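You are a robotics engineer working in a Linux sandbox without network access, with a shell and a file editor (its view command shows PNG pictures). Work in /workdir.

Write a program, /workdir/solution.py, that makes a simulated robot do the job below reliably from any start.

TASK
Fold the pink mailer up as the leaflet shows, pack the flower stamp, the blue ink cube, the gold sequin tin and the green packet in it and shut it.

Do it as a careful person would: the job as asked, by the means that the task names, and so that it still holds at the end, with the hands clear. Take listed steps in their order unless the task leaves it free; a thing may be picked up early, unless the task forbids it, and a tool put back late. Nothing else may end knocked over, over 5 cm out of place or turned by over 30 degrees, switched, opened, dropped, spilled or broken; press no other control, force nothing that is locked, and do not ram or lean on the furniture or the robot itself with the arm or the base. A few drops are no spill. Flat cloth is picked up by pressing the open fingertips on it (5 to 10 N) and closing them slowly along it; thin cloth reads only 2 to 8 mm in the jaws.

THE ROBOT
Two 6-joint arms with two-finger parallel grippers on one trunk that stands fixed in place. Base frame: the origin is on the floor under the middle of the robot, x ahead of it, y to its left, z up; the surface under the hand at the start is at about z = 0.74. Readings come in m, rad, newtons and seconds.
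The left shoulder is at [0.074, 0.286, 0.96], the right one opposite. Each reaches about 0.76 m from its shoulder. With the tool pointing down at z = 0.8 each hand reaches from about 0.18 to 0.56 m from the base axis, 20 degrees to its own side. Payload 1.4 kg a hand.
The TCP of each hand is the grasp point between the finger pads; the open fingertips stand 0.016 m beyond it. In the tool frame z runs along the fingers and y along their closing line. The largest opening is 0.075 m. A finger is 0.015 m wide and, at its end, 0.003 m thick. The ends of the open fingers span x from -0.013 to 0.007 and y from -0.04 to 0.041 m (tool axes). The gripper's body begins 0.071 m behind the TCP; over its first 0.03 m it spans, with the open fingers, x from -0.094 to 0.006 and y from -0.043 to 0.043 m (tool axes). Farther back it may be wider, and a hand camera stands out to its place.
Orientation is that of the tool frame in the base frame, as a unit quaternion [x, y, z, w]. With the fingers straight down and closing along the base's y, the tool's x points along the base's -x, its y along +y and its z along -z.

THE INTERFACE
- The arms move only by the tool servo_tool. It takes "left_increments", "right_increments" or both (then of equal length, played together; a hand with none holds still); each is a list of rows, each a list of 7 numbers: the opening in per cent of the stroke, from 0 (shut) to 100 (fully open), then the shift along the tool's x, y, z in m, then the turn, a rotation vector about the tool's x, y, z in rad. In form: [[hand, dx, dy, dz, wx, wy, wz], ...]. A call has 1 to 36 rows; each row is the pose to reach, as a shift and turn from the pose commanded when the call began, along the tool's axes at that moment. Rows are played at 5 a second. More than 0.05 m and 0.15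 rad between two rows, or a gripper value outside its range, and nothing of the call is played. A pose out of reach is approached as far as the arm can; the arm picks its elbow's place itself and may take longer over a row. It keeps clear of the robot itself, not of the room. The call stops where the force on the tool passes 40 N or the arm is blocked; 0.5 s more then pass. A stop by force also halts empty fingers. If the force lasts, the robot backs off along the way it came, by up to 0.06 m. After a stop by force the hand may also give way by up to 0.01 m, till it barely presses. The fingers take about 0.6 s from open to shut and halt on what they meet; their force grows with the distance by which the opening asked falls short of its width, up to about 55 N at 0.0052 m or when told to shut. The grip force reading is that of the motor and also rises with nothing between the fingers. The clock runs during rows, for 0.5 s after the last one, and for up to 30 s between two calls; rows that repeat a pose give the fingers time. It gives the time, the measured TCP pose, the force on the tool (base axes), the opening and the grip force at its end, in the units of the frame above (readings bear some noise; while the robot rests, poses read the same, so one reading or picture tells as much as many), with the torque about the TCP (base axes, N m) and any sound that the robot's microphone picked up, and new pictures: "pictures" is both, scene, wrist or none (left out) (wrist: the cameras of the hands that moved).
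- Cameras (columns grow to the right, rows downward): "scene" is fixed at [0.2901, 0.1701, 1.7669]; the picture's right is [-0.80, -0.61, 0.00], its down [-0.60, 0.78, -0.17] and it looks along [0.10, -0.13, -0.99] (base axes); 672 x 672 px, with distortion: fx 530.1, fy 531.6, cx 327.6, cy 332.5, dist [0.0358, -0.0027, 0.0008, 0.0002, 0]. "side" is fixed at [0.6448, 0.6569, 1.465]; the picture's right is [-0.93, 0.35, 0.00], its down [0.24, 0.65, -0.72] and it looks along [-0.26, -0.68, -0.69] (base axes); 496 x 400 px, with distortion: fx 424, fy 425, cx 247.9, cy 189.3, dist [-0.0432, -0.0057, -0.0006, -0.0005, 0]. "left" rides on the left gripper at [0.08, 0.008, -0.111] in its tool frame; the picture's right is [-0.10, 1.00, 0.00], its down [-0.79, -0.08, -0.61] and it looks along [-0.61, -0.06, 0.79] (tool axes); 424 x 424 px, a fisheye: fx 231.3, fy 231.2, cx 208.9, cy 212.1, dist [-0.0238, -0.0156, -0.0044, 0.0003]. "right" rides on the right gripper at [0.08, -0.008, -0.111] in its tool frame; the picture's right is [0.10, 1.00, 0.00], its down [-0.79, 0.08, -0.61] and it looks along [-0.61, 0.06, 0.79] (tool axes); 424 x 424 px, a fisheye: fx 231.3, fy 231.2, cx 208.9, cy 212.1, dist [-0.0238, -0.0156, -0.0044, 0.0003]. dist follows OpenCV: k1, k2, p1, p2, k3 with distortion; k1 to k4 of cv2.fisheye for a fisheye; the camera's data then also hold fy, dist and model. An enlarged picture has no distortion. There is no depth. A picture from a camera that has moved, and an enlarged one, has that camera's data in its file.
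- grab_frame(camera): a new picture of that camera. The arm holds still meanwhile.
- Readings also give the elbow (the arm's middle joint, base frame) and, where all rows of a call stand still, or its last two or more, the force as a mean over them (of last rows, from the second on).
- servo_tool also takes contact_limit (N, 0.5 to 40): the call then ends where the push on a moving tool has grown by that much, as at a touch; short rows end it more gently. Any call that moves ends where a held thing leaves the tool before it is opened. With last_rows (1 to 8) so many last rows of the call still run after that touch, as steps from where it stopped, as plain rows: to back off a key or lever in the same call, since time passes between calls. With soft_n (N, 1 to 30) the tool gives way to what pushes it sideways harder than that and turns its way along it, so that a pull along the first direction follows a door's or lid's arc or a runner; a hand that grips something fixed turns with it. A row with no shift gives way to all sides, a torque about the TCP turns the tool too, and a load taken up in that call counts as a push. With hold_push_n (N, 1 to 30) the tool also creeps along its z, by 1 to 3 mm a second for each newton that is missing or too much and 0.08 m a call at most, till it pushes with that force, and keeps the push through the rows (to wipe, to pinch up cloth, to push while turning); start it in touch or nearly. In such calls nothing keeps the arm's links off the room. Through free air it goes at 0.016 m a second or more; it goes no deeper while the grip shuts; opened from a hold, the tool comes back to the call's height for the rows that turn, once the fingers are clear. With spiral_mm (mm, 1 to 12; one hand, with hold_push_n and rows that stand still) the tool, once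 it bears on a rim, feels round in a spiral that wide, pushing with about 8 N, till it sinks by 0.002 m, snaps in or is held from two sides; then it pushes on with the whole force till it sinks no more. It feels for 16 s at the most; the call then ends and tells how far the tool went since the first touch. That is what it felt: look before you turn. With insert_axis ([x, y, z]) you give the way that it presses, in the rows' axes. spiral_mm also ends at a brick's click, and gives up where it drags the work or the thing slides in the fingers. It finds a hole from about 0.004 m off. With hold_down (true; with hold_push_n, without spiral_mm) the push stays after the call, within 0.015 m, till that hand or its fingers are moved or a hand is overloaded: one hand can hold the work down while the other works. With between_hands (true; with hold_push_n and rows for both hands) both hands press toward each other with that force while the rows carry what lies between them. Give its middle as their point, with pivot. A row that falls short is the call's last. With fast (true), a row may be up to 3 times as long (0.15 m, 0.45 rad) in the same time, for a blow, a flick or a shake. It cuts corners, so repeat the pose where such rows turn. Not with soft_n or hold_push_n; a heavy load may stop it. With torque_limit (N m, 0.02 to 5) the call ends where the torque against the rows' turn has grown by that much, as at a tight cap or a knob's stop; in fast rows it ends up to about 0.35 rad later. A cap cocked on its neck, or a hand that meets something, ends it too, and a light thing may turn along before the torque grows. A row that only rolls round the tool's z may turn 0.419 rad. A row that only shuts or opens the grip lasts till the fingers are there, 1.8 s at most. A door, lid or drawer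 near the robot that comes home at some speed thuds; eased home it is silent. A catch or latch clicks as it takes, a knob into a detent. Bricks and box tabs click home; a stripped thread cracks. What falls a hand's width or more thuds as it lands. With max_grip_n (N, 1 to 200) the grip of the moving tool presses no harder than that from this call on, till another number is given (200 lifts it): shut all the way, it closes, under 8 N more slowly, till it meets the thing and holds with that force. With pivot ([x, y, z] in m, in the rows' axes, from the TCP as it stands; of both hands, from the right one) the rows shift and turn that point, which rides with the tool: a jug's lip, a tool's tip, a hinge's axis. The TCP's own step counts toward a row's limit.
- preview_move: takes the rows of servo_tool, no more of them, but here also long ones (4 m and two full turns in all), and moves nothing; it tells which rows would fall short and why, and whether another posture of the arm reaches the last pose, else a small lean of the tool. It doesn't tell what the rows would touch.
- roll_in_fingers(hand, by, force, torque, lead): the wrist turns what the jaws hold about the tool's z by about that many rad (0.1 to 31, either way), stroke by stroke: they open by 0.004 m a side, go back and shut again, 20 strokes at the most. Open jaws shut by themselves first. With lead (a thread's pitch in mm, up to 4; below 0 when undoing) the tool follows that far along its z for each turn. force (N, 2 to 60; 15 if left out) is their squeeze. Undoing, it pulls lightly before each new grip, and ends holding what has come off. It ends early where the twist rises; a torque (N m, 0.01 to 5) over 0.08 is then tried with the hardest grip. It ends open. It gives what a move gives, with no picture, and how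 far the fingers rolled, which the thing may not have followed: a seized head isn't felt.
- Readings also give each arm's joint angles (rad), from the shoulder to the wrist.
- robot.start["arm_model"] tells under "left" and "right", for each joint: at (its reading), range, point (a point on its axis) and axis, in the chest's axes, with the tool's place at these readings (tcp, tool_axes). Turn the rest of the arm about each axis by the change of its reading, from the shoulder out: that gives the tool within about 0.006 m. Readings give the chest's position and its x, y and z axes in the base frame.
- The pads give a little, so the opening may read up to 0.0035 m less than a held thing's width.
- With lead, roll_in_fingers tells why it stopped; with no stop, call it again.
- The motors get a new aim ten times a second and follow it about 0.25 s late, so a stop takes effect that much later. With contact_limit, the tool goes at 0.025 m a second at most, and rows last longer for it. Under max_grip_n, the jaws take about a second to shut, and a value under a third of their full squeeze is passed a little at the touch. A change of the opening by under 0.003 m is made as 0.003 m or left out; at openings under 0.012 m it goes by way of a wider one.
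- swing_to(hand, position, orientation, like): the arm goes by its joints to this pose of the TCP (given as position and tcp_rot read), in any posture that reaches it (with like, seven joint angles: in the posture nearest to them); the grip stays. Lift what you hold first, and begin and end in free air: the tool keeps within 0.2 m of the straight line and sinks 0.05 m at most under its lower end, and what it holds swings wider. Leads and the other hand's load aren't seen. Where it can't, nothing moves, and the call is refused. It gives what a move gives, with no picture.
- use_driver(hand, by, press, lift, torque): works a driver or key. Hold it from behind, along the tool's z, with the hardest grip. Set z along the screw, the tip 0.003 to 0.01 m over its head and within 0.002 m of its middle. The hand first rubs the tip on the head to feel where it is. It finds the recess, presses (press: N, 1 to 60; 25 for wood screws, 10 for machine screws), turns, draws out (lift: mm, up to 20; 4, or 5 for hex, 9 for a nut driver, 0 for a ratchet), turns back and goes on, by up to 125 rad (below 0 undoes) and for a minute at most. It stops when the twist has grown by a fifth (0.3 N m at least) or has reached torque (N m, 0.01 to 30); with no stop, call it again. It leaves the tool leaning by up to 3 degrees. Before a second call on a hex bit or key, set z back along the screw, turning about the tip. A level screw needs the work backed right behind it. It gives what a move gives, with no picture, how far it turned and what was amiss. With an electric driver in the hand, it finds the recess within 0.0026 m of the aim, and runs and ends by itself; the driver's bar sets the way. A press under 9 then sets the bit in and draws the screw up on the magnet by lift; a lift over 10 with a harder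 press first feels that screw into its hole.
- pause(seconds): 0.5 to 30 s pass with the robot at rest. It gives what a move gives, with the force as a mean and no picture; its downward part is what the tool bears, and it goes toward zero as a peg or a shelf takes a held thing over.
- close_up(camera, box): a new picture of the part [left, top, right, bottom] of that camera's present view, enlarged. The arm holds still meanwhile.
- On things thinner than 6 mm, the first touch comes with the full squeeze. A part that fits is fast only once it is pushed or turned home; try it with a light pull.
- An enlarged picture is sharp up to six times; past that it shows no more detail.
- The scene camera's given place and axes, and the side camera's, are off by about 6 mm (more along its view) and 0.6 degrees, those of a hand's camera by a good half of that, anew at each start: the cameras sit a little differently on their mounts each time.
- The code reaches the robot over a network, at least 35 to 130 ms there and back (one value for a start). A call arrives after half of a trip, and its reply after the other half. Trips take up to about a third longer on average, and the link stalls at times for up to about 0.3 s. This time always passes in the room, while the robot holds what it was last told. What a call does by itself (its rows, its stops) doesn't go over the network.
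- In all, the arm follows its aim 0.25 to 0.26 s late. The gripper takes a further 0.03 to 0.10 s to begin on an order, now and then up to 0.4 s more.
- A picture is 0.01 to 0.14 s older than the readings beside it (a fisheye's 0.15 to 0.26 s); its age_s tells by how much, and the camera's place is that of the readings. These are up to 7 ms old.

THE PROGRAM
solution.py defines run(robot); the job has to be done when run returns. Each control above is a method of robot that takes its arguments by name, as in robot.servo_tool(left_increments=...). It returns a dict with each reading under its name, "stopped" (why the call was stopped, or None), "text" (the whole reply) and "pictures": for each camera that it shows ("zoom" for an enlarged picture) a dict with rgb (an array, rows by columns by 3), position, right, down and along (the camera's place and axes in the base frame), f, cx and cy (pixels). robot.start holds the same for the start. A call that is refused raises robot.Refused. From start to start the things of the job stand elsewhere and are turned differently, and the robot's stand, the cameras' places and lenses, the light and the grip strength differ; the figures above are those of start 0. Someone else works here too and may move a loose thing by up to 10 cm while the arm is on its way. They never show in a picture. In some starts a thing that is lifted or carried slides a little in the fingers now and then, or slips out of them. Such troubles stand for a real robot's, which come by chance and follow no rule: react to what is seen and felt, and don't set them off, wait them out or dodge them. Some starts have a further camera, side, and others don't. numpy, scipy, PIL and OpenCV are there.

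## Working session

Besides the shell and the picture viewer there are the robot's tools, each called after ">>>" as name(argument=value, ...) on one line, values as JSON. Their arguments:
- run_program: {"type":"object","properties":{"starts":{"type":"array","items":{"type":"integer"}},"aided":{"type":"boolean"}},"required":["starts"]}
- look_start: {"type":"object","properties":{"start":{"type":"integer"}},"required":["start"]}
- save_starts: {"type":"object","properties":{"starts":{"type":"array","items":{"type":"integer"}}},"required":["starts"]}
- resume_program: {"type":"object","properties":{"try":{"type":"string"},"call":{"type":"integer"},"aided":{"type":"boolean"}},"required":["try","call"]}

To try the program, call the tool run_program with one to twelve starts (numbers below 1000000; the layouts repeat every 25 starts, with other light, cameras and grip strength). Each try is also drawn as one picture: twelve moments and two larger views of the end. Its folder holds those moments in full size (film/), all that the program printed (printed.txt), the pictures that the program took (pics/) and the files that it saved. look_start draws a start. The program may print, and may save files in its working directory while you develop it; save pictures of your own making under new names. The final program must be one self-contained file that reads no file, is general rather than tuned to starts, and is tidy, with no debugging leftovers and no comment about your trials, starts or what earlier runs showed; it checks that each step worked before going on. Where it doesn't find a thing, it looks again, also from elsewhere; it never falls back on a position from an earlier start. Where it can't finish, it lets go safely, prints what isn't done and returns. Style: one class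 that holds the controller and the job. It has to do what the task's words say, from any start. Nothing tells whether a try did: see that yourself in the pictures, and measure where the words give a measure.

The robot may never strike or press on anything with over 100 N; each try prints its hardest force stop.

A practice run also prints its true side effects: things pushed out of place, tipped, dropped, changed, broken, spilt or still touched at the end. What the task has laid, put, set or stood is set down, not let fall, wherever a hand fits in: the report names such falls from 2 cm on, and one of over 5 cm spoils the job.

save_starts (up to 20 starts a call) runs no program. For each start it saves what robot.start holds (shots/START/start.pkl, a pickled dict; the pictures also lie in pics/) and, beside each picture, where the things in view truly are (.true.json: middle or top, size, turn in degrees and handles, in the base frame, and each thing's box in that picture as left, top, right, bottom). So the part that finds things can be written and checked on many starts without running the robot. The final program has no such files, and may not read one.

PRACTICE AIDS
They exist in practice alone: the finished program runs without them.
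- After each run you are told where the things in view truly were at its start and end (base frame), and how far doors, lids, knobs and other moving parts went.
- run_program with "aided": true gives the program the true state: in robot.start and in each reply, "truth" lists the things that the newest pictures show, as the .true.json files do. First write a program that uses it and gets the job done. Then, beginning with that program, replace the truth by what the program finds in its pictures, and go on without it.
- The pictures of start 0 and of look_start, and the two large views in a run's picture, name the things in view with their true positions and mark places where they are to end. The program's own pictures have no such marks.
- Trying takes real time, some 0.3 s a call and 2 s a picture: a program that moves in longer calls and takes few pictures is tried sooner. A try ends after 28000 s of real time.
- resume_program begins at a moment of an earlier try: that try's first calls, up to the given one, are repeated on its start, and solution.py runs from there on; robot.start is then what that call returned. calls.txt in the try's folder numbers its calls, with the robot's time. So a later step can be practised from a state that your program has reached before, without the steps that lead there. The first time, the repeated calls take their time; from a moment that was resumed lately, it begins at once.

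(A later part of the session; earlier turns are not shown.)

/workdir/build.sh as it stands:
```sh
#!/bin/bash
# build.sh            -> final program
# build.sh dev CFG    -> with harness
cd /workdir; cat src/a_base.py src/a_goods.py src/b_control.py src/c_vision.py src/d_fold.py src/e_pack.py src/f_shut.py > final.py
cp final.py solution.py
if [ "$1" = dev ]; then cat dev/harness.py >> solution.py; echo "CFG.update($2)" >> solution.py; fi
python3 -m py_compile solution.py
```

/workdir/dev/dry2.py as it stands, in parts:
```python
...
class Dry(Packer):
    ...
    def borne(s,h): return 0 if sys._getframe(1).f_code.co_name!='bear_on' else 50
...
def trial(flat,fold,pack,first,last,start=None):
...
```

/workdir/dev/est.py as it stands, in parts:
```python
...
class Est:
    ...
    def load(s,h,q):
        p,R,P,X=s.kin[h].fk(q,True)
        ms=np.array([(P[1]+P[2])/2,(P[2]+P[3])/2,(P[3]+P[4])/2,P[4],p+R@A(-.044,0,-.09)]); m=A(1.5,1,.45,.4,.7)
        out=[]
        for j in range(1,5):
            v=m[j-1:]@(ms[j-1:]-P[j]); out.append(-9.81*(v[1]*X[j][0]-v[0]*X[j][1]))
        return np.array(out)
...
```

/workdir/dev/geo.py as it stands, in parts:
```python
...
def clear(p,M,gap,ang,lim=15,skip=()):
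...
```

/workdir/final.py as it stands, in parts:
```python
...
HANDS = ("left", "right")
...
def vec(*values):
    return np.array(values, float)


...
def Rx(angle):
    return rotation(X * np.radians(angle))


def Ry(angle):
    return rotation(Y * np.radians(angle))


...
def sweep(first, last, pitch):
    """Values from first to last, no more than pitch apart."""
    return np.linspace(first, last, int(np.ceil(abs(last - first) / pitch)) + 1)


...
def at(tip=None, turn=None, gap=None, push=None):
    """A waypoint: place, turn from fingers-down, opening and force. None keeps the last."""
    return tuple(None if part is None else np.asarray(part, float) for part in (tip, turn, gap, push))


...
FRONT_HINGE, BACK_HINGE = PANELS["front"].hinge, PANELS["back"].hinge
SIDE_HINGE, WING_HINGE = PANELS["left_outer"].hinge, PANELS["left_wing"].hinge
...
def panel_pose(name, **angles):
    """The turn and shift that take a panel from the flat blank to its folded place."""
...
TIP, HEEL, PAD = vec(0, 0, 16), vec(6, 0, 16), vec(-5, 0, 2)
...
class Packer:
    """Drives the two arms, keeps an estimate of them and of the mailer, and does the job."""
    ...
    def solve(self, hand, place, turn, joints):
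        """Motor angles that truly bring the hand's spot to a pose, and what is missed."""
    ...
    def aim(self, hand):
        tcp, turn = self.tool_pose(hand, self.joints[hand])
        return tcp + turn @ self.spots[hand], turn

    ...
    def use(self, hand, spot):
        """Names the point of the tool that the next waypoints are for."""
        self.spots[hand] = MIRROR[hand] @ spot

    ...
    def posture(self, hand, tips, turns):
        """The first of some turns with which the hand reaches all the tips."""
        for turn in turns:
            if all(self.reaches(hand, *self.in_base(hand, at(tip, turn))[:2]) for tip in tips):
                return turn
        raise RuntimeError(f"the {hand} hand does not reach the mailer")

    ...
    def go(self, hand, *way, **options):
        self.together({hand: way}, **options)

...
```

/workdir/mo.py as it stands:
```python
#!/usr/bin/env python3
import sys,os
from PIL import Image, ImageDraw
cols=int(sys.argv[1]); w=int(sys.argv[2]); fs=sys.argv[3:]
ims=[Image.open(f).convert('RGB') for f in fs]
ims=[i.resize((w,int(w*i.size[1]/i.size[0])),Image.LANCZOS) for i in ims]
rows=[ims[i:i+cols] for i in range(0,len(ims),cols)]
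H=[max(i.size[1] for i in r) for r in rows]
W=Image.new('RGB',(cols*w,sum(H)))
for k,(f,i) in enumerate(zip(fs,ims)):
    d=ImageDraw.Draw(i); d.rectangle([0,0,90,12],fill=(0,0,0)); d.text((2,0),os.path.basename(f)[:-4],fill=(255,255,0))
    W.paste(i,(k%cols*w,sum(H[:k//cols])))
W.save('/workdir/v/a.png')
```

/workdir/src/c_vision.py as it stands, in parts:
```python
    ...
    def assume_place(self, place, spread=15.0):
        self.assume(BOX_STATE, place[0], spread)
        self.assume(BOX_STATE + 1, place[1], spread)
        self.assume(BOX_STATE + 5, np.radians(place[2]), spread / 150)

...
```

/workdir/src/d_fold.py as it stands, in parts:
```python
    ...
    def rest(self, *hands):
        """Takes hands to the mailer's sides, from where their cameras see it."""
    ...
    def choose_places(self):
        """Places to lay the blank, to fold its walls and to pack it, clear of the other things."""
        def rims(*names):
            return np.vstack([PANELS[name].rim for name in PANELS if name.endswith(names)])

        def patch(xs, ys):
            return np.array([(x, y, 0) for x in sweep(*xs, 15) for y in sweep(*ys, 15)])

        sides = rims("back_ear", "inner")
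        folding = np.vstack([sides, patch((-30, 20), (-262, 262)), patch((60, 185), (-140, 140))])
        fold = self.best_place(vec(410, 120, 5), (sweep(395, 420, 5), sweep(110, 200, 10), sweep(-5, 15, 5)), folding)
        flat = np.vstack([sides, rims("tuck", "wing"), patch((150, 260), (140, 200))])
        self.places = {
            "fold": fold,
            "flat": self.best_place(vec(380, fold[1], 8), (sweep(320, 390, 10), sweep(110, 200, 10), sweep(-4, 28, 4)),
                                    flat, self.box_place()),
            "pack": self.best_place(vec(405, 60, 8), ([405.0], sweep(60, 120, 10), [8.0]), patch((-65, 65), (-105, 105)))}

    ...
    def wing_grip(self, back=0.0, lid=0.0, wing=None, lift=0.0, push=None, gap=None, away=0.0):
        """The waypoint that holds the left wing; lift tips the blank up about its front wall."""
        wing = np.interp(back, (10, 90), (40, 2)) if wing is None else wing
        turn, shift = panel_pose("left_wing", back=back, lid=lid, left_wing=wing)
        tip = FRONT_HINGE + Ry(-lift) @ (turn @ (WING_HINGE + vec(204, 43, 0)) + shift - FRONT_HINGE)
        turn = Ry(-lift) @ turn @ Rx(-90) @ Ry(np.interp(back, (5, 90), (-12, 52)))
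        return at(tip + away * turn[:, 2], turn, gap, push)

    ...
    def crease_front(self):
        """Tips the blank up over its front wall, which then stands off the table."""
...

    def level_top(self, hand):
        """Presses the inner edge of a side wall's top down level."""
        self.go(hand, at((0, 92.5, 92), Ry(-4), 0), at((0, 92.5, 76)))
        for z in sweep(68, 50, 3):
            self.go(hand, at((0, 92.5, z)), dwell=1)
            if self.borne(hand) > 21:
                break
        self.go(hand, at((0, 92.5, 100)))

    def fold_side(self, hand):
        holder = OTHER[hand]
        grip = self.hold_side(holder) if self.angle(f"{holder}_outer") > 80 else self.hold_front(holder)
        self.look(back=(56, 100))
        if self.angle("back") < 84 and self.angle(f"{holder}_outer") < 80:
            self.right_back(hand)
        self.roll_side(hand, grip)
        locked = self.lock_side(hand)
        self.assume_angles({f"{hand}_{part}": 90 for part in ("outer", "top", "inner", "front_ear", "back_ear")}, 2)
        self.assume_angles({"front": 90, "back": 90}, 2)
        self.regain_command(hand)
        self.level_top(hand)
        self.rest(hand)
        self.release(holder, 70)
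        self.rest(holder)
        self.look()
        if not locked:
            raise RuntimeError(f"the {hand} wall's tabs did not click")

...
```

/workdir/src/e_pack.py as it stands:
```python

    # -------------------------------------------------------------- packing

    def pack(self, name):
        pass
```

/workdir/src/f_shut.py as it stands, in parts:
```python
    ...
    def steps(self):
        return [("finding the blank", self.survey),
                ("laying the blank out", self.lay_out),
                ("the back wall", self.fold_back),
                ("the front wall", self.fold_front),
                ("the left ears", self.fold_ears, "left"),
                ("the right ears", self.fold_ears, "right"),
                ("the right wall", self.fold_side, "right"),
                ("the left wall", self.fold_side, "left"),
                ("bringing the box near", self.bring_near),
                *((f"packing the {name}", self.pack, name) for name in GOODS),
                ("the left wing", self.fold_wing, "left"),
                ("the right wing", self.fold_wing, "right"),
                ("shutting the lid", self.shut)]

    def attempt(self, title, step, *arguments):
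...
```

```bash
cd /workdir; sed -n 262,318p src/d_fold.py; python3 mo.py 1 1400 v/lay0.png >/dev/null 2>&1; ls v | head -30; ls runs | tail -8
```

```text
        self.assume_angles({"back": 88, "lid": -19, "left_wing": 3, "left_back_ear": -32, "right_back_ear": -32}, 8)
        self.look(back=(60, 100), lid=(-36, 8))
        if self.angle("back") < 80:
            raise RuntimeError("the back wall does not stand")

    def fold_front(self):
        """Pushes the front wall far over, so that it springs back to upright."""
        hinge, turn, gap = FRONT_HINGE + 48 * Y, Rx(-33) @ Ry(-18) @ Rz(-90), 30.0

        def behind(angle, force):
            return at(arc(hinge, -X, angle, np.interp(angle, (20, 70), (56, 54)), 1.5) + 3 * Z,
                      push=Ry(angle) @ Z * force * np.interp(angle, (20, 60, 135), (0, 2, 3.5)))

        self.use("right", HEEL)
        self.together({"left": [at((-60, 150, 140), turn, gap)], "right": [at((10, 100, 110), Rz(-90) @ Ry(-42), 8)]})
        self.bear_on("right", vec(16, 42, 3), Rz(-90) @ Ry(-42), 8, 24)
        self.use("left", pad_corner(turn, -X, gap))
        start = self.angle("front")
        under = arc(hinge, -X, start, 62.8, 1.5) + vec(3, 0, -12)
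        self.go("left", at(under + vec(-22, 0, 30)), at(under - 16 * X))
        self.go("left", at(under), step=6)
        self.go("left", *(behind(a, 1) for a in sweep(start - 5, 142, 9)), step=10, dwell=1)
        for far in sweep(147, 171, 4):
            self.go("left", behind(far, 1), dwell=1)
            x, _, z = self.local("left", self.spot("left")[0]) - hinge
            if bearing((-x, z)) > 155 or self.borne("left") > 25:
                break
        self.wait(7)
        self.go("left", *(behind(a, 0) for a in sweep(far, 70, 14)), at(arc(hinge, -X, 60, 80, 14) + 10 * Z), step=15)
        self.rise("right")
        self.go("left", at((-60, 190, 130)))
        self.rest(*HANDS)
        self.assume_angles({"front": 88, "left_front_ear": -38, "right_front_ear": -38}, 8)
        self.look(front=(40, 100))
        if self.angle("front") < 80:
            raise RuntimeError("the front wall does not stand")

    # --------------------------------------------------- ears and side walls

    def hold_front(self, hand):
        """Takes the mailer by its front wall; gives the grip's place and turn."""
        def on_wall(angle, y=55.0, z=32.0):
            return vec(-61.5 - z / np.tan(np.radians(angle)), y, z)

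        wall, turn = self.angle("front"), Rz(-90) @ Ry(-35)
        self.use(hand, TIP)
        self.go(hand, at(on_wall(80, 80, 105), turn, 40), at(on_wall(wall - 4, 65, 70)), at(on_wall(wall)))
        self.pinch(hand, [at(gap=20), at(on_wall(90), gap=8)], 30, 0.8, 6)
        self.go(hand, at(push=-4 * Z), dwell=1)
        self.assume_angles({"front": 90})
        return on_wall(90), turn

    def hold_side(self, hand):
        """Takes the mailer by a finished side wall; gives the grip's place and turn."""
        place, turn = vec(-8, 94.8, 30), Ry(-24)
        self.use(hand, TIP)
        self.go(hand, at(place + 70 * Z, turn, 32), at(place))
a.png
all0.png
all1.png
all2.png
b.png
lay0.png
lay1.png
080_start12
081_start12
082_start12
083_start12
084_start0
084_start11
084_start13
084_start5
```

View /workdir/v/lay0.png

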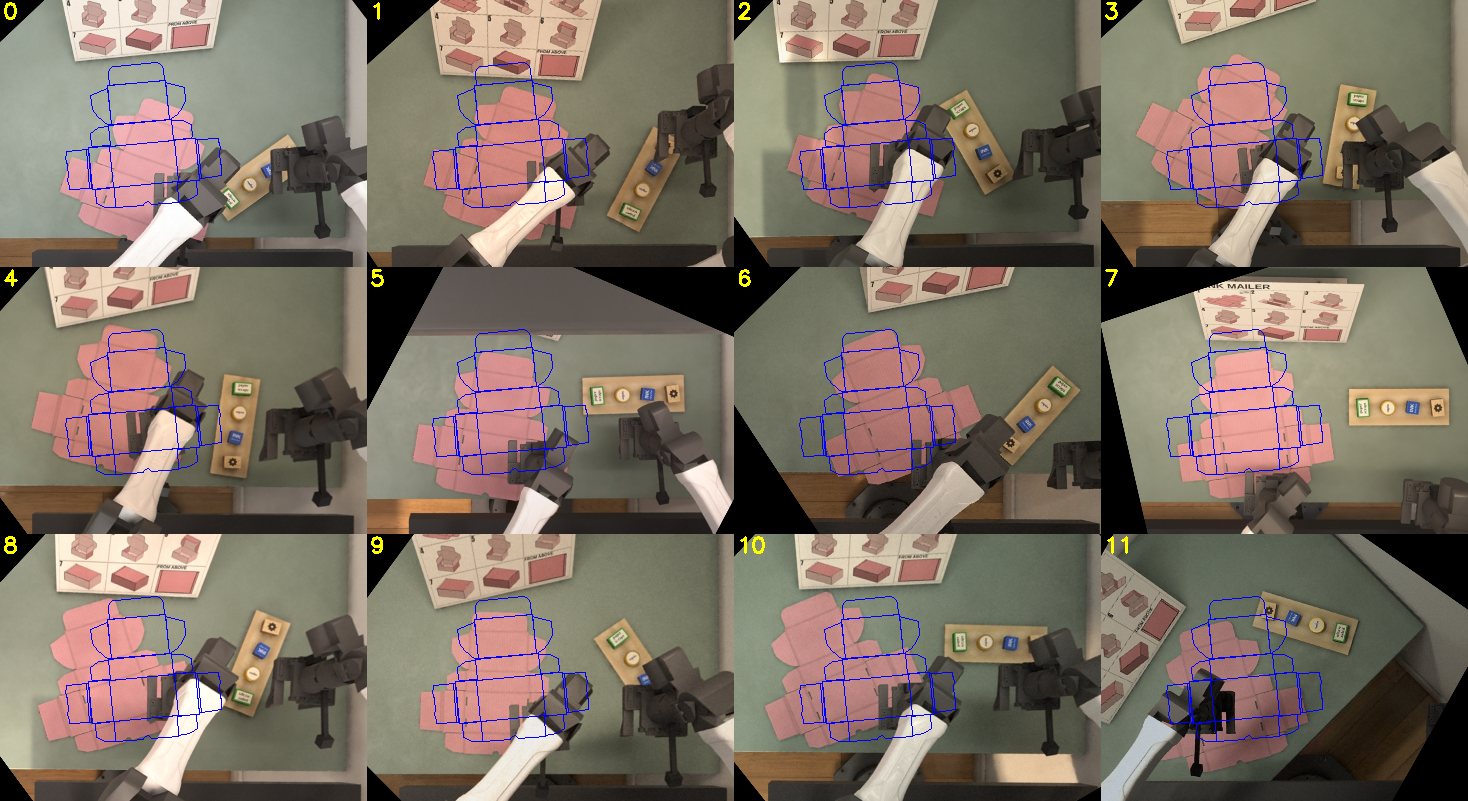

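View /workdir/v/lay1.png

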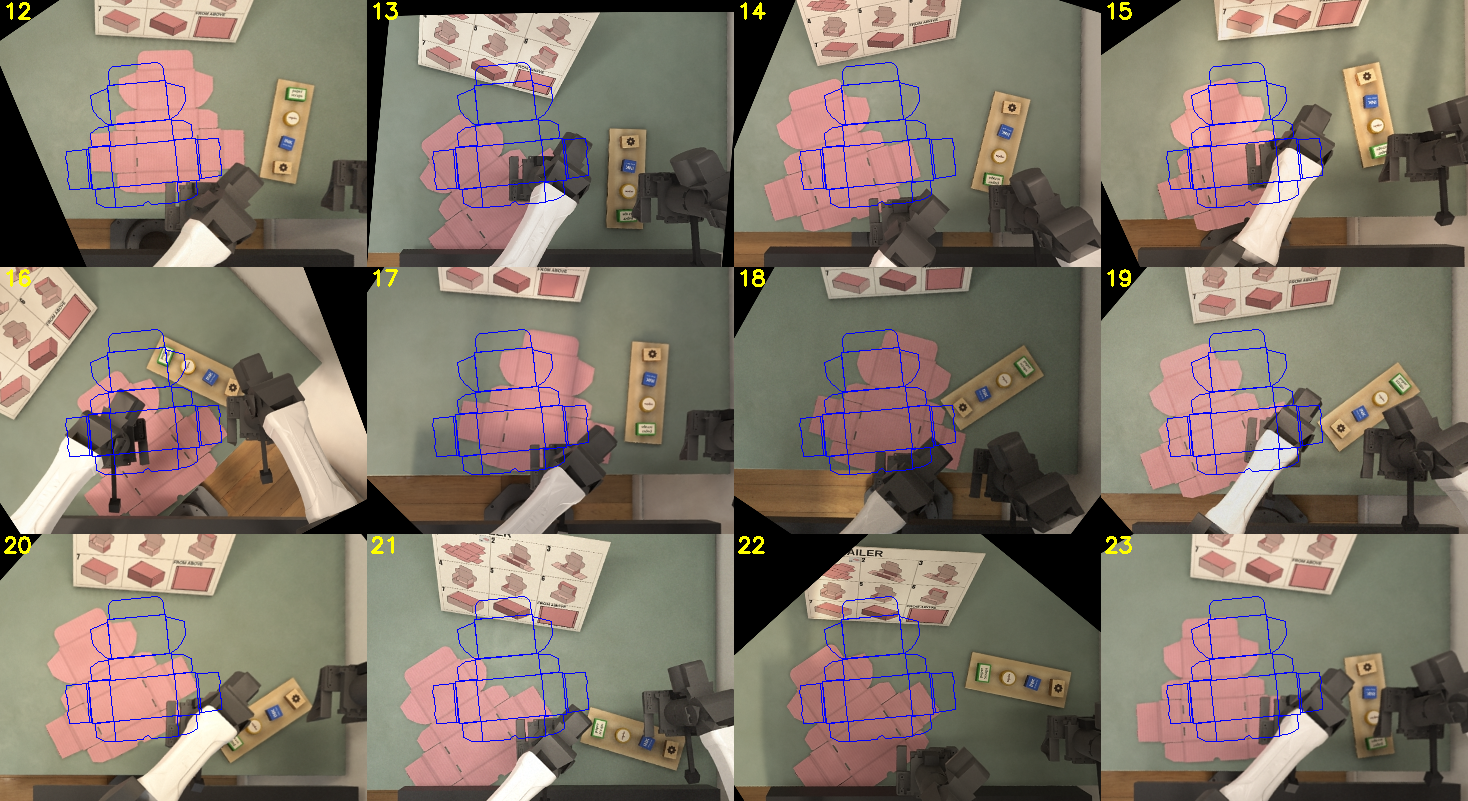

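```bash
cd /workdir; python3 - <<'E'
import re
p='src/d_fold.py'; s=open(p).read()
s=s.replace("""        wing = np.interp(back, (10, 90), (40, 2)) if wing is None else wing
""","""        if wing is None:
            wing = np.interp(back, (10, 90), (40, 2)) - np.interp(lift, (10, 50), (0, 28))
""")
old=s[s.index("    def level_top"):s.index("    def fold_side")]
new='''    def level_top(self, hand):
        """Presses the inner edge of a side wall's top down level."""
        place = vec(-4, 92.5, 0)
        self.use(hand, HEEL)
        turn = self.posture(hand, (place + 55 * Z, place + 100 * Z), (Ry(-pitch) for pitch in sweep(4, 44, 4)))
        self.go(hand, at(place + 92 * Z, turn, 0), at(place + 76 * Z))
        for z in sweep(68, 50, 3):
            self.go(hand, at(place + z * Z), dwell=1)
            if self.borne(hand) > 21:
                break
        self.go(hand, at(place + 100 * Z))

'''
s=s.replace(old,new)
open(p,'w').write(s)
p='src/f_shut.py'; s=open(p).read()
s=s.replace('''                ("the left wing", self.fold_wing, "left"),
                ("the right wing", self.fold_wing, "right"),
''','''                ("the right wing", self.fold_wing, "right"),
                ("the left wing", self.fold_wing, "left"),
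''')
open(p,'w').write(s)
E
./build.sh; python3 dev/dry2.py
```

```text
all crease_front:l=9 fold_front:l=0/x205 hold_lid:l=8 bend_tuck:l=4 close_lid:l=7
flat (320, 120, 8) crease_front:l=13
flat (320, 200, 8) crease_front:l=25/x202
flat (320, 120, 28) crease_front:l=99/x140
flat (320, 200, 28) crease_front:l=99/x139
flat (350, 160, 20) crease_front:l=10
flat (390, 110, -4) take_flat_wing:l=5 crease_front:l=14
flat (390, 200, -4) take_flat_wing:l=12 crease_front:l=37 raise_back:l=99
flat (390, 200, 28) ERR the right hand does not reach the mailer 
flat (390, 110, 28) crease_front:l=3
fold (395, 110, -5) crease_front:l=8 slide:l=16 fold_back:l=10 withdraw:l=6
fold (395, 110, 15) crease_front:l=8 fold_back:l=0/x205 fold_front:l=0/x170
fold (395, 200, -5) crease_front:l=29 slide:l=99 fold_back:l=22 withdraw:l=7 fold_front:l=4 fold_ear:l=99
fold (395, 200, 15) crease_front:l=29 fold_back:l=7/x205 fold_front:l=0/x170
fold (420, 110, -5) crease_front:l=8 slide:l=8 fold_back:l=10 withdraw:l=6
fold (420, 110, 15) crease_front:l=8 fold_front:l=0/x195 fold_ear:r=4
fold (420, 200, -5) crease_front:l=29 slide:l=99 fold_back:l=99 withdraw:l=6 fold_ear:l=99
fold (420, 200, 15) crease_front:l=29 fold_back:l=6 fold_front:l=0/x195 fold_ear:r=7 right_back:r=5
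fold (410, 160, 5) crease_front:l=15 fold_back:l=8 withdraw:l=4 fold_front:l=0/x205
pack (405, 60, 8) hold_lid:l=8 bend_tuck:l=4 close_lid:l=7
pack (405, 120, 8) hold_lid:l=13 bend_tuck:l=4
pack (390, 60, 8) hold_lid:l=6 bend_tuck:l=5
pack (390, 90, 8) hold_lid:l=9 bend_tuck:l=5
```

```bash
cd /workdir; python3 - <<'E'
import json,glob
for k in range(25):
    fs=glob.glob(f'shots/{k}/*scene*.true.json')+glob.glob(f'shots/{k}/pics/*scene*.true.json')
    t=json.load(open(fs[0]))['things']
    if k==0:
        for a in t: print({x:a[x] for x in a if x!='box'})
    d={a['name']:a for a in t}
    def f(n):
        a=d.get(n); 
        return '-' if not a else f"({a['centre'][0]*1000:.0f},{a['centre'][1]*1000:.0f},{a['yaw']:.0f})"
    print(k,f('pink mailer'),f('swap goods board'),[n for n in d if 'mailer' not in n and n not in('swap goods board','flower stamp','blue ink cube','gold sequin tin','green packet')])
E
```

```text
{'name': 'pink mailer', 'centre': [0.308, 0.145, 0.741], 'size': [0.196, 0.123, 0.003], 'yaw': -109.0, 'tilt': 0, 'foot_top_z': [0.74, 0.743]}
{'name': 'flower stamp', 'centre': [0.435, -0.31, 0.757], 'size': [0.05, 0.036, 0.017], 'yaw': 41.0, 'tilt': 0, 'foot_top_z': [0.749, 0.766]}
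{'name': 'pink mailer inside', 'top': [0.312, 0.144, 0.743], 'size': [0.152, 0.096], 'yaw': -109.0}
{'name': 'blue ink cube', 'centre': [0.393, -0.25, 0.757], 'size': [0.036, 0.036, 0.017], 'yaw': 27.0, 'tilt': 0, 'foot_top_z': [0.749, 0.766]}
{'name': 'gold sequin tin', 'centre': [0.35, -0.189, 0.757], 'size': [0.046, 0.046, 0.017], 'yaw': 35.0, 'tilt': 0, 'foot_top_z': [0.749, 0.766]}
{'name': 'green packet', 'centre': [0.308, -0.13, 0.757], 'size': [0.054, 0.036, 0.016], 'yaw': 39.0, 'tilt': 0, 'foot_top_z': [0.749, 0.765]}
{'name': 'swap goods board', 'centre': [0.372, -0.22, 0.744], 'size': [0.11, 0.3, 0.009], 'yaw': 35.0, 'tilt': 0, 'foot_top_z': [0.74, 0.749]}
{'name': 'pink mailer right outer wall', 'centre': [0.265, 0.023, 0.741], 'moves': 'turns', 'axis': [-0.94, 0.33, 0.0], 'pivot': [0.276, 0.052, 0.741], 'now': 0.0, 'shut_open': [90.0, 0.0]}
{'name': 'pink mailer right wall top', 'centre': [0.254, -0.01, 0.741], 'moves': 'turns', 'axis': [-0.94, 0.33, 0.0], 'pivot': [0.255, -0.007, 0.741], 'now': 0.0, 'shut_open': [90.0, 0.0]}
{'name': 'pink mailer right front ear', 'centre': [0.181, 0.06, 0.741], 'handles': [[0.178, 0.038, 0.741]], 'moves': 'turns', 'axis': [-0.94, 0.33, 0.0], 'pivot': [0.188, 0.087, 0.741], 'now': -0.0, 'shut_open': [90.0, 0.0]}
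{'name': 'pink mailer right inner wall', 'centre': [0.242, -0.043, 0.741], 'handles': [[0.235, -0.065, 0.741]], 'moves': 'turns', 'axis': [-0.94, 0.33, 0.0], 'pivot': [0.253, -0.013, 0.741], 'now': 0.0, 'shut_open': [90.0, 0.0]}
{'name': 'pink mailer right back ear', 'centre': [0.354, -0.001, 0.741], 'handles': [[0.343, -0.02, 0.741]], 'moves': 'turns', 'axis': [-0.94, 0.33, 0.0], 'pivot': [0.365, 0.025, 0.741], 'now': 0.0, 'shut_open': [90.0, 0.0]}
{'name': 'pink mailer front wall', 'centre': [0.22, 0.176, 0.741], 'moves': 'turns', 'axis': [0.33, 0.94, 0.0], 'pivot': [0.25, 0.166, 0.741], 'now': 0.0, 'shut_open': [90.0, 0.0]}
{'name': 'pink mailer back wall', 'centre': [0.396, 0.115, 0.741], 'moves': 'turns', 'axis': [-0.33, -0.94, 0.0], 'pivot': [0.366, 0.125, 0.741], 'now': -0.0, 'shut_open': [90.0, 0.0]}
{'name': 'pink mailer right lid wing', 'centre': [0.447, -0.02, 0.741], 'handles': [[0.451, -0.046, 0.741]], 'moves': 'turns', 'axis': [-0.94, 0.33, 0.0], 'pivot': [0.452, 0.003, 0.741], 'now': 0.0, 'shut_open': [90.0, 0.0]}
{'name': 'pink mailer lid', 'centre': [0.482, 0.084, 0.741], 'moves': 'turns', 'axis': [-0.33, -0.94, 0.0], 'pivot': [0.426, 0.104, 0.741], 'now': -0.0, 'shut_open': [90.0, 0.0]}
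0 (308,145,-109) (372,-220,35) []
1 (326,139,-107) (352,-291,62) []
2 (369,150,-109) (462,-179,-61) []
3 (431,226,-117) (479,-183,-100) []
4 (417,217,-103) (422,-160,-98) []
5 (323,194,-99) (501,-225,2) []
6 (415,61,-68) (461,-319,-132) []
7 (342,81,-82) - []
8 (396,203,-73) (510,-206,69) []
9 (374,173,-92) (500,-244,-56) []
10 (414,229,-67) (563,-219,-1) []
11 (331,162,-76) - []
12 (445,45,-89) (503,-312,-101) []
13 (276,149,-53) - []
14 (345,228,-73) (457,-246,76) []
15 (353,152,-74) - []
16 (311,80,-53) - []
17 (418,45,-100) - []
18 (406,87,-104) - []
19 (386,206,-69) - []
20 (394,186,-63) (355,-231,34) []
21 (281,224,-58) (291,-238,-17) []
22 (279,158,-56) (458,-293,-12) []
23 (345,214,-87) (385,-244,98) []
24 (320,188,-62) (467,-239,-53) []
```

```bash
cd /workdir; cat > dev/dry3.py <<'E'
exec(open('/workdir/dev/dry2.py').read().split("if __name__")[0])
P={}
def wing_grip(self, back=0.0, lid=0.0, wing=None, lift=0.0, push=None, gap=None, away=0.0):
    if wing is None: wing = np.interp(back, (10, 90), (40, 2)) - np.interp(lift, (10, 60), (0, P['drop']))
    turn, shift = panel_pose("left_wing", back=back, lid=lid, left_wing=wing)
    tip = FRONT_HINGE + Ry(-lift) @ (turn @ (WING_HINGE + vec(204, 43, 0)) + shift - FRONT_HINGE)
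    turn = Ry(-lift) @ turn @ Rx(-90) @ Ry(np.interp(back, (5, 90), (-12, 52))+np.interp(lift,(0,70),(0,P['add'])))
    return at(tip + away * turn[:, 2], turn, gap, push)
Packer.wing_grip=wing_grip
flats=[(320,120,4),(320,200,4),(320,120,20),(320,200,20),(350,160,28),(380,110,4),(380,190,8),(380,120,20)]
for drop in (0,14,28):
  for add in (-30,-15,0,15,30):
    P.update(drop=drop,add=add); out=[]
    for flat in flats:
        d=Dry(); d.assume_place(vec(*flat)); d.rest(*HANDS); d.joints={h:d.solve(h,*d.aim(h),vec(0,.7,1.6,.9,1.57,0))[0] for h in HANDS}
        d.use('left',PAD); d.go('left',d.wing_grip()); d.worst.clear(); d.crease_front(); a,x=d.worst['crease_front:l']; out.append(f'{a:2.0f}/{x:3.0f}')
    print(drop,add,' '.join(out))
E
python3 dev/dry3.py
```

```text
0 -30 32/175 30/164 99/113 99/120 99/128 24/227 26/205 35/180
0 -15 18/166 16/166 19/106 99/106 19/112 10/226 12/210 18/166
0 0  2/167  7/167  4/103  3/103  4/108  0/227  0/210  3/163
0 15  0/177  0/177  0/112  0/112  0/115  0/237  0/220  0/172
0 30  0/196  0/196  0/132  0/132  0/135  0/256  0/239  0/192
14 -30 31/198 35/175 99/146 99/133 41/149 29/249 31/228 30/205
14 -15 17/205 24/181 99/136 99/136 27/136 16/266 18/247 15/196
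14 0  4/210 15/204  6/135 99/135  6/133  2/270  6/250  1/195
14 15  0/221 11/221  0/145  1/145  0/141  0/281  0/261  0/205
14 30  0/238  2/238  0/163  0/163  0/160  0/298  0/278  0/223
28 -30 37/203 42/188 39/177 99/140 37/169 35/282 37/257 32/213
28 -15 24/235 35/194 25/174 99/146 22/170 22/309 25/267 19/231
28 0 15/245 27/218 14/177 20/157  7/170  9/320 22/290  6/237
28 15 11/271 22/238  0/187 15/175  0/179  1/331 19/297  0/247
28 30  1/286 19/259  0/204  6/204  0/195  0/346  6/325  0/264
```

```bash
cd /workdir; python3 - <<'E'
p='src/d_fold.py'; s=open(p).read()
s=s.replace("np.interp(lift, (10, 50), (0, 28))","np.interp(lift, (10, 60), (0, 18))")
s=s.replace("Ry(np.interp(back, (5, 90), (-12, 52)))","Ry(np.interp(back, (5, 90), (-12, 52)) + lift / 2)")
s=s.replace("(sweep(395, 420, 5), sweep(110, 200, 10), sweep(-5, 15, 5))","(sweep(400, 415, 5), sweep(110, 190, 10), (5.0, 8.0, 11.0))")
s=s.replace("(sweep(320, 390, 10), sweep(110, 200, 10), sweep(-4, 28, 4))","(sweep(320, 380, 10), sweep(110, 190, 10), sweep(4, 24, 4))")
open(p,'w').write(s)
E
./build.sh; cat > dev/dry4.py <<'E'
exec(open('/workdir/dev/dry2.py').read().split("if __name__")[0])
for flat in itertools.product((320,380),(110,190),(4,24)): print('flat',flat,trial(flat,(410,flat[1],8),(405,60,8),2,3))
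for fold in itertools.product((400,415),(110,190),(5,11)): print('fold',fold,trial((370,fold[1],8),fold,(405,60,8),2,9))
E
python3 dev/dry4.py; ./build.sh dev "stop=3,retry=False"
```

```text
flat (320, 110, 4) 
flat (320, 110, 24) crease_front:l=0/x164
flat (320, 190, 4) fold_back:l=10 withdraw:l=5
flat (320, 190, 24) crease_front:l=0/x164 fold_back:l=10 withdraw:l=5
flat (380, 110, 4) 
flat (380, 110, 24) 
flat (380, 190, 4) raise_back:l=3 fold_back:l=10 withdraw:l=5
flat (380, 190, 24) ERR the right hand does not reach the mailer 
fold (400, 110, 5) fold_front:l=0/x195
fold (400, 110, 11) fold_front:l=0/x182
fold (400, 190, 5) slide:l=4 fold_back:l=13 withdraw:l=6 fold_front:l=0/x195
fold (400, 190, 11) fold_back:l=8 fold_front:l=0/x182
fold (415, 110, 5) 
fold (415, 110, 11) fold_front:l=0/x197
fold (415, 190, 5) slide:l=99 fold_back:l=13 withdraw:l=7
fold (415, 190, 11) fold_back:l=8 fold_front:l=0/x197
```

>>> run_program(starts=[12,13,4], aided=true)

```text
start 12: the program ran to its end; ended at 143 s after 108 calls; force stops 0; side effects: none; picture: runs/085_start12/film.png
truly, at the start (base frame, m): pink mailer middle [0.445, 0.045, 0.741], turned -89.0 degrees; flower stamp middle [0.395, -0.292, 0.757], turned -95.0 degrees; pink mailer inside top [0.449, 0.045, 0.743], turned -89.0 degrees; blue ink cube middle [0.467, -0.305, 0.757], turned -109.0 degrees; gold sequin tin middle [0.54, -0.319, 0.757], turned -101.0 degrees; green packet middle [0.611, -0.332, 0.757], turned -97.0 degrees; pink mailer front wall middle [0.353, 0.043, 0.741], turned to 0.0 degrees (shut 90.0, open 0.0); pink mailer right front ear middle [0.357, -0.08, 0.741], turned to -0.0 degrees (shut 90.0, open 0.0); pink mailer left front ear middle [0.351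, 0.165, 0.741], turned to -0.0 degrees (shut 90.0, open 0.0); pink mailer right outer wall middle [0.449, -0.085, 0.741], turned to 0.0 degrees (shut 90.0, open 0.0); pink mailer left outer wall middle [0.442, 0.175, 0.741], turned to 0.0 degrees (shut 90.0, open 0.0); swap goods board middle [0.503, -0.312, 0.744], turned -101.0 degrees; pink mailer right inner wall middle [0.45, -0.154, 0.741], turned to 0.0 degrees (shut 90.0, open 0.0); pink mailer right wall top middle [0.449, -0.12, 0.741], turned to 0.0 degrees (shut 90.0, open 0.0); pink mailer left wall top middle [0.441, 0.21, 0.741], turned to 0.0 degrees (shut 90.0, open 0.0); pink mailer left inner wall middle [0.441, 0.244, 0.741], turned to 0.0 degrees (shut 90.0, open 0.0)
truly, at the end (base frame, m): pink mailer middle [0.427, 0.111, 0.741], turned -81.0 degrees; flower stamp middle [0.395, -0.292, 0.757], turned -95.0 degrees; pink mailer inside top [0.431, 0.112, 0.743], turned -81.0 degrees; blue ink cube middle [0.467, -0.305, 0.757], turned -109.0 degrees; gold sequin tin middle [0.54, -0.319, 0.757], turned -101.0 degrees; green packet middle [0.611, -0.332, 0.757], turned -97.0 degrees; pink mailer left lid wing middle [0.485, 0.232, 0.864], turned to 0.7 degrees (shut 90.0, open 0.0); pink mailer left inner wall middle [0.397, 0.308, 0.742], turned to -0.0 degrees (shut 90.0, open 0.0); pink mailer right lid wing middle [0.518, 0.013, 0.864], turned to -1.2 degrees (shut 90.0, open 0.0); pink mailer right inner wall middle [0.456, -0.086, 0.741], turned to 0.1 degrees (shut 90.0, open 0.0); pink mailer left wall top middle [0.402, 0.274, 0.742], turned to 0.0 degrees (shut 90.0, open 0.0); pink mailer right wall top middle [0.451, -0.052, 0.742], turned to -0.1 degrees (shut 90.0, open 0.0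); pink mailer left outer wall middle [0.408, 0.24, 0.742], turned to 0.2 degrees (shut 90.0, open 0.0); pink mailer left back ear middle [0.487, 0.238, 0.772], turned to -37.5 degrees (shut 90.0, open 0.0); pink mailer right outer wall middle [0.446, -0.017, 0.742], turned to 0.0 degrees (shut 90.0, open 0.0); pink mailer right front ear middle [0.358, -0.023, 0.757], turned to 0.0 degrees (shut 90.0, open 0.0)
truly, parts that move: pink mailer front wall turns from 90 (shut) to 0 (open) degrees: 0 at the start, 0 to 69 on the way, 31.1 at the end; pink mailer right front ear turns from 90 (shut) to 0 (open) degrees: -0 at the start, -0 to 0.3 on the way, 0 at the end; pink mailer left front ear turns from 90 (shut) to 0 (open) degrees: -0 at the start, -0 to -0 on the way, 0 at the end; pink mailer right outer wall turns from 90 (shut) to 0 (open) degrees: 0 at the start, -12 to 2 on the way, 0 at the end; pink mailer left outer wall turns from 90 (shut) to 0 (open) degrees: 0 at the start, 0 to 3.1 on the way, 0.2 at the end; pink mailer right inner wall turns from 90 (shut) to 0 (open) degrees: 0 at the start, 0 to 5.5 on the way, 0.1 at the end; pink mailer right wall top turns from 90 (shut) to 0 (open) degrees: 0 at the start, -0.1 to 3.4 on the way, -0.1 at the end; pink mailer left wall top turns from 90 (shut) to 0 (open) degrees: 0 at the start, 0 to 0 on the way, 0 at the end
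== 0 finding the blank @0 t=0.0 real=0
   {'fold': [410.0, 120.0, 5.0], 'flat': [380.0, 120.0, 8.0], 'pack': [405.0, 60.0, 8.0]} [440.7  46.4   1.3] [445.  45.   1.   0.]
== 1 laying the blank out @22 t=19.3 real=35
  look0 #26 share=0.96 box=[440.7  46.6   1.2] d=[-4.3  1.6  0.2] tilt=0.0 
  look1 #33 share=0.94 box=[390.3 106.    7. ] d=[-5.7  2.  -0. ] tilt=0.0 
  look2 #37 share=0.94 box=[391.1 105.4   7. ] d=[-4.9  1.4 -0. ] tilt=0.0 
  look3 #44 share=0.94 box=[387.3 111.5   8.3] d=[-4.7  1.5  0.3] tilt=0.0 
== 2 the back wall @44 t=41.0 real=88
  look4 #51 share=0.83 box=[386.6 111.1   8.3] d=[-5.4  1.1  0.3] tilt=0.0 
  look5 #59 share=0.83 box=[386.9 110.7   8.3] d=[-5.1  0.7  0.3] tilt=0.0 LW=22/21
  look6 #74 share=0.81 box=[425.5  75.   20.3] d=[-4.5 -0.   0.3] tilt=0.0 front=31/31 lid=0/9
  look7 #86 share=0.91 box=[420.7 112.2   8.7] d=[-5.3  1.2 -0.3] tilt=0.0 back=48/47
  look8 #108 share=0.89 box=[421.8 112.7   8.2] d=[-5.2  1.7 -0.8] tilt=0.0 back=89 lid=-14
== 3 the front wall @108 t=143.0 real=308

start 13: the program ran to its end; ended at 158 s after 121 calls; force stops 0; side effects: none; picture: runs/085_start13/film.png
truly, at the start (base frame, m): pink mailer middle [0.276, 0.149, 0.741], turned -53.0 degrees; flower stamp middle [0.475, -0.234, 0.757], turned 94.0 degrees; pink mailer inside top [0.279, 0.151, 0.743], turned -53.0 degrees; blue ink cube middle [0.402, -0.231, 0.757], turned 80.0 degrees; gold sequin tin middle [0.328, -0.229, 0.757], turned 88.0 degrees; green packet middle [0.255, -0.226, 0.757], turned 92.0 degrees; pink mailer right outer wall middle [0.354, 0.045, 0.741], turned to 0.0 degrees (shut 90.0, open 0.0); pink mailer right back ear middle [0.423, 0.106, 0.741], turned to 0.0 degrees (shut 90.0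, open 0.0); pink mailer right wall top middle [0.375, 0.017, 0.741], turned to 0.0 degrees (shut 90.0, open 0.0); pink mailer back wall middle [0.351, 0.205, 0.741], turned to -0.0 degrees (shut 90.0, open 0.0); pink mailer right front ear middle [0.276, -0.004, 0.741], turned to -0.0 degrees (shut 90.0, open 0.0); pink mailer front wall middle [0.202, 0.093, 0.741], turned to 0.0 degrees (shut 90.0, open 0.0); pink mailer right inner wall middle [0.395, -0.011, 0.741], turned to 0.0 degrees (shut 90.0, open 0.0); pink mailer right lid wing middle [0.491, 0.171, 0.741], turned to 0.0 degrees (shut 90.0, open 0.0); pink mailer lid middle [0.424, 0.259, 0.741], turned to -0.0 degrees (shut 90.0, open 0.0); pink mailer left outer wall middle [0.198, 0.253, 0.741], turned to 0.0 degrees (shut 90.0, open 0.0)
truly, at the end (base frame, m): pink mailer middle [0.415, 0.119, 0.741], turned -85.0 degrees; flower stamp middle [0.475, -0.234, 0.757], turned 94.0 degrees; pink mailer inside top [0.419, 0.119, 0.743], turned -85.0 degrees; blue ink cube middle [0.402, -0.231, 0.757], turned 80.0 degrees; gold sequin tin middle [0.328, -0.229, 0.757], turned 88.0 degrees; green packet middle [0.255, -0.226, 0.757], turned 92.0 degrees; pink mailer left lid wing middle [0.479, 0.235, 0.864], turned to 0.9 degrees (shut 90.0, open 0.0); pink mailer right lid wing middle [0.499, 0.015, 0.864], turned to -1.2 degrees (shut 90.0, open 0.0); pink mailer right inner wall middle [0.432, -0.08, 0.741], turned to 0.1 degrees (shut 90.0, open 0.0); pink mailer left inner wall middle [0.397, 0.317, 0.742], turned to -0.0 degrees (shut 90.0, open 0.0); pink mailer right wall top middle [0.429, -0.046, 0.742], turned to -0.1 degrees (shut 90.0, open 0.0); pink mailer left wall top middle [0.4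, 0.283, 0.742], turned to -0.0 degrees (shut 90.0, open 0.0); pink mailer left outer wall middle [0.403, 0.248, 0.742], turned to 0.3 degrees (shut 90.0, open 0.0); pink mailer right outer wall middle [0.426, -0.011, 0.742], turned to 0.0 degrees (shut 90.0, open 0.0); pink mailer left back ear middle [0.481, 0.242, 0.772], turned to -36.7 degrees (shut 90.0, open 0.0); pink mailer right front ear middle [0.338, -0.011, 0.757], turned to 0.1 degrees (shut 90.0, open 0.0)
truly, parts that move: pink mailer right outer wall turns from 90 (shut) to 0 (open) degrees: 0 at the start, -12.2 to 1.6 on the way, 0 at the end; pink mailer right back ear turns from 90 (shut) to 0 (open) degrees: 0 at the start, -71 to 0.1 on the way, -36.7 at the end; pink mailer right wall top turns from 90 (shut) to 0 (open) degrees: 0 at the start, -0.3 to 3.5 on the way, -0.1 at the end; pink mailer back wall turns from 90 (shut) to 0 (open) degrees: -0 at the start, -0.1 to 75.5 on the way, 45.3 at the end; pink mailer right front ear turns from 90 (shut) to 0 (open) degrees: -0 at the start, -0 to 0.1 on the way, 0.1 at the end; pink mailer front wall turns from 90 (shut) to 0 (open) degrees: 0 at the start, 0 to 69 on the way, 31.4 at the end; pink mailer right inner wall turns from 90 (shut) to 0 (open) degrees: 0 at the start, 0 to 5.6 on the way, 0.1 at the end; pink mailer right lid wing turns from 90 (shut) to 0 (open) degrees: 0 at the start, -1.2 to 0.2 on the way, -1.2 at the end
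== 0 finding the blank @0 t=0.0 real=0
   {'fold': [410.0, 120.0, 5.0], 'flat': [350.0, 130.0, 24.0], 'pack': [405.0, 60.0, 8.0]} [275.3 150.4  37.1] [276. 149.  37.   0.]
== 1 laying the blank out @22 t=19.3 real=36
  look0 #26 share=0.93 box=[275.5 150.4  37. ] d=[-0.5  1.4  0. ] tilt=0.0 
  look1 #33 share=0.93 box=[330.4 124.1  32. ] d=[-0.6  1.1  0. ] tilt=0.0 
  look2 #37 share=0.93 box=[329.8 124.2  32.2] d=[-1.2  1.2  0.2] tilt=0.0 
  look3 #44 share=0.94 box=[335.  126.6  30.4] d=[-1.   0.6  0.4] tilt=0.0 
  look4 #48 share=0.93 box=[334.3 127.   30.5] d=[-1.7  1.   0.5] tilt=0.0 
  look5 #55 share=0.92 box=[340.3 129.1  28.1] d=[-0.7  0.1  0.1] tilt=0.0 
== 2 the back wall @55 t=50.8 real=110
  look6 #62 share=0.91 box=[340.4 129.4  28.2] d=[-0.6  0.4  0.2] tilt=0.0 
  look7 #70 share=0.91 box=[340.7 131.1  27.6] d=[-1.3  1.1  0.6] tilt=0.0 LW=22/20
  look8 #85 share=0.82 box=[365.9 114.8  34.6] d=[-1.1  1.8  0.6] tilt=0.0 front=32/32 lid=0/6
  look9 #98 share=0.91 box=[410.6 120.3   6. ] d=[-2.4  2.3  0. ] tilt=1.0 back=47/45
  look10 #121 share=0.93 box=[412.8 120.4   5.4] d=[-2.2  1.4  0.4] tilt=0.0 back=92 lid=-18
== 3 the front wall @121 t=157.8 real=353

start 4: the program ran to its end; ended at 79 s after 76 calls; force stops 1, the hardest at 60 N; side effects: swap box lid is still touched; swap box right dust is still touched; picture: runs/085_start4/film.png
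truly, at the start (base frame, m): pink mailer middle [0.417, 0.217, 0.741], turned -103.0 degrees; flower stamp middle [0.313, -0.145, 0.757], turned -92.0 degrees; pink mailer inside top [0.421, 0.216, 0.743], turned -103.0 degrees; blue ink cube middle [0.385, -0.155, 0.757], turned -106.0 degrees; gold sequin tin middle [0.458, -0.165, 0.757], turned -98.0 degrees; green packet middle [0.531, -0.175, 0.757], turned -94.0 degrees; pink mailer right front ear middle [0.301, 0.118, 0.741], turned to -0.0 degrees (shut 90.0, open 0.0); pink mailer right outer wall middle [0.389, 0.09, 0.741], turned to 0.0 degrees (shut 90.0, open 0.0); pink mailer front wall middle [0.327, 0.237, 0.741], turned to 0.0 degrees (shut 90.0, open 0.0); pink mailer right wall top middle [0.382, 0.056, 0.741], turned to 0.0 degrees (shut 90.0, open 0.0); pink mailer right inner wall middle [0.374, 0.023, 0.741], turned to 0.0 degrees (shut 90.0, open 0.0); pink mailer right back ear middle [0.48, 0.078, 0.741], turned to 0.0 degrees (shut 90.0, open 0.0); pink mailer back wall middle [0.508, 0.197, 0.741], turned to -0.0 degrees (shut 90.0, open 0.0); swap goods board middle [0.422, -0.16, 0.744], turned -98.0 degrees; pink mailer left front ear middle [0.354, 0.357, 0.741], turned to -0.0 degrees (shut 90.0, open 0.0); pink mailer left outer wall middle [0.446, 0.344, 0.741], turned to 0.0 degrees (shut 90.0, open 0.0)
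truly, at the end (base frame, m): pink mailer middle [0.395, 0.185, 0.741], turned -85.0 degrees; flower stamp middle [0.313, -0.145, 0.757], turned -92.0 degrees; pink mailer inside top [0.399, 0.186, 0.743], turned -85.0 degrees; blue ink cube middle [0.385, -0.155, 0.757], turned -106.0 degrees; gold sequin tin middle [0.458, -0.165, 0.757], turned -98.0 degrees; green packet middle [0.531, -0.175, 0.757], turned -94.0 degrees; pink mailer left lid wing middle [0.571, 0.308, 0.752], turned to 27.2 degrees (shut 90.0, open 0.0); pink mailer right lid wing middle [0.589, 0.091, 0.742], turned to 0.2 degrees (shut 90.0, open 0.0); pink mailer lid middle [0.579, 0.201, 0.741], turned to -0.0 degrees (shut 90.0, open 0.0); pink mailer left back ear middle [0.476, 0.315, 0.742], turned to 0.3 degrees (shut 90.0, open 0.0); pink mailer back wall middle [0.488, 0.193, 0.741], turned to -0.0 degrees (shut 90.0, open 0.0); pink mailer right back ear middle [0.497, 0.071, 0.742], turned to 0.2 degrees (shut 90.0, open 0.0); pink mailer tuck flap middle [0.666, 0.208, 0.742], turned to 0.1 degrees (shut 90.0, open 0.0); pink mailer left wall top middle [0.381, 0.35, 0.742], turned to 0.0 degrees (shut 90.0, open 0.0); pink mailer left outer wall middle [0.384, 0.315, 0.742], turned to 0.0 degrees (shut 90.0, open 0.0); pink mailer right outer wall middle [0.406, 0.056, 0.741], turned to 0.0 degrees (shut 90.0, open 0.0)
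truly, parts that move: pink mailer right front ear turns from 90 (shut) to 0 (open) degrees: -0 at the start, -0 to -0 on the way, -0 at the end; pink mailer right outer wall turns from 90 (shut) to 0 (open) degrees: 0 at the start, 0 to 0.1 on the way, 0 at the end; pink mailer front wall turns from 90 (shut) to 0 (open) degrees: 0 at the start, 0 to 0 on the way, 0 at the end; pink mailer right wall top turns from 90 (shut) to 0 (open) degrees: 0 at the start, 0 to 0 on the way, 0 at the end; pink mailer right inner wall turns from 90 (shut) to 0 (open) degrees: 0 at the start, 0 to 0 on the way, 0 at the end; pink mailer right back ear turns from 90 (shut) to 0 (open) degrees: 0 at the start, -0.1 to 0.2 on the way, 0.2 at the end; pink mailer back wall turns from 90 (shut) to 0 (open) degrees: -0 at the start, -0.1 to -0 on the way, -0 at the end; pink mailer left front ear turns from 90 (shut) to 0 (open) degrees: -0 at the start, -0 to -0 on the way, -0 at the end
== 0 finding the blank @0 t=0.0 real=0
   {'fold': [415.0, 180.0, 11.0], 'flat': [380.0, 180.0, 8.0], 'pack': [405.0, 60.0, 8.0]} [408.9 216.7 -12.6] [417. 217. -13.   0.]
== 1 laying the blank out @22 t=19.2 real=35
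  look0 #26 share=0.90 box=[408.5 216.7 -12.6] d=[-8.5 -0.3  0.4] tilt=0.0 
  look1 #33 share=0.94 box=[389.3 194.8   1.3] d=[-8.7 -1.2  0.3] tilt=0.0 
  look2 #37 share=0.92 box=[389.5 194.7   1.2] d=[-8.5 -1.3  0.2] tilt=0.0 
  look3 #44 share=0.94 box=[387.3 187.8   4.9] d=[-8.7 -2.2 -0.1] tilt=0.0 
== 2 the back wall @44 t=38.6 real=80
  look4 #51 share=0.87 box=[387.9 188.9   4.9] d=[-8.1 -1.1 -0.1] tilt=0.0 
  look5 #59 share=0.87 box=[387.9 183.7   4.7] d=[-7.1 -1.3 -0.3] tilt=0.0 LW=10/10
  look6 #66 share=0.81 box=[385.4 183.6   4.5] d=[-7.6 -0.4 -0.5] tilt=0.0 
  look7 #74 share=0.80 box=[385.9 184.7   4.7] d=[-8.1 -0.3 -0.3] tilt=0.0 LW=37/34
Trouble with the back wall: stopped in row 1 (left hand): the force on the tool passed its limit at 60 N (the readings are from after the stop); the commanded pose is now the measured one.
```

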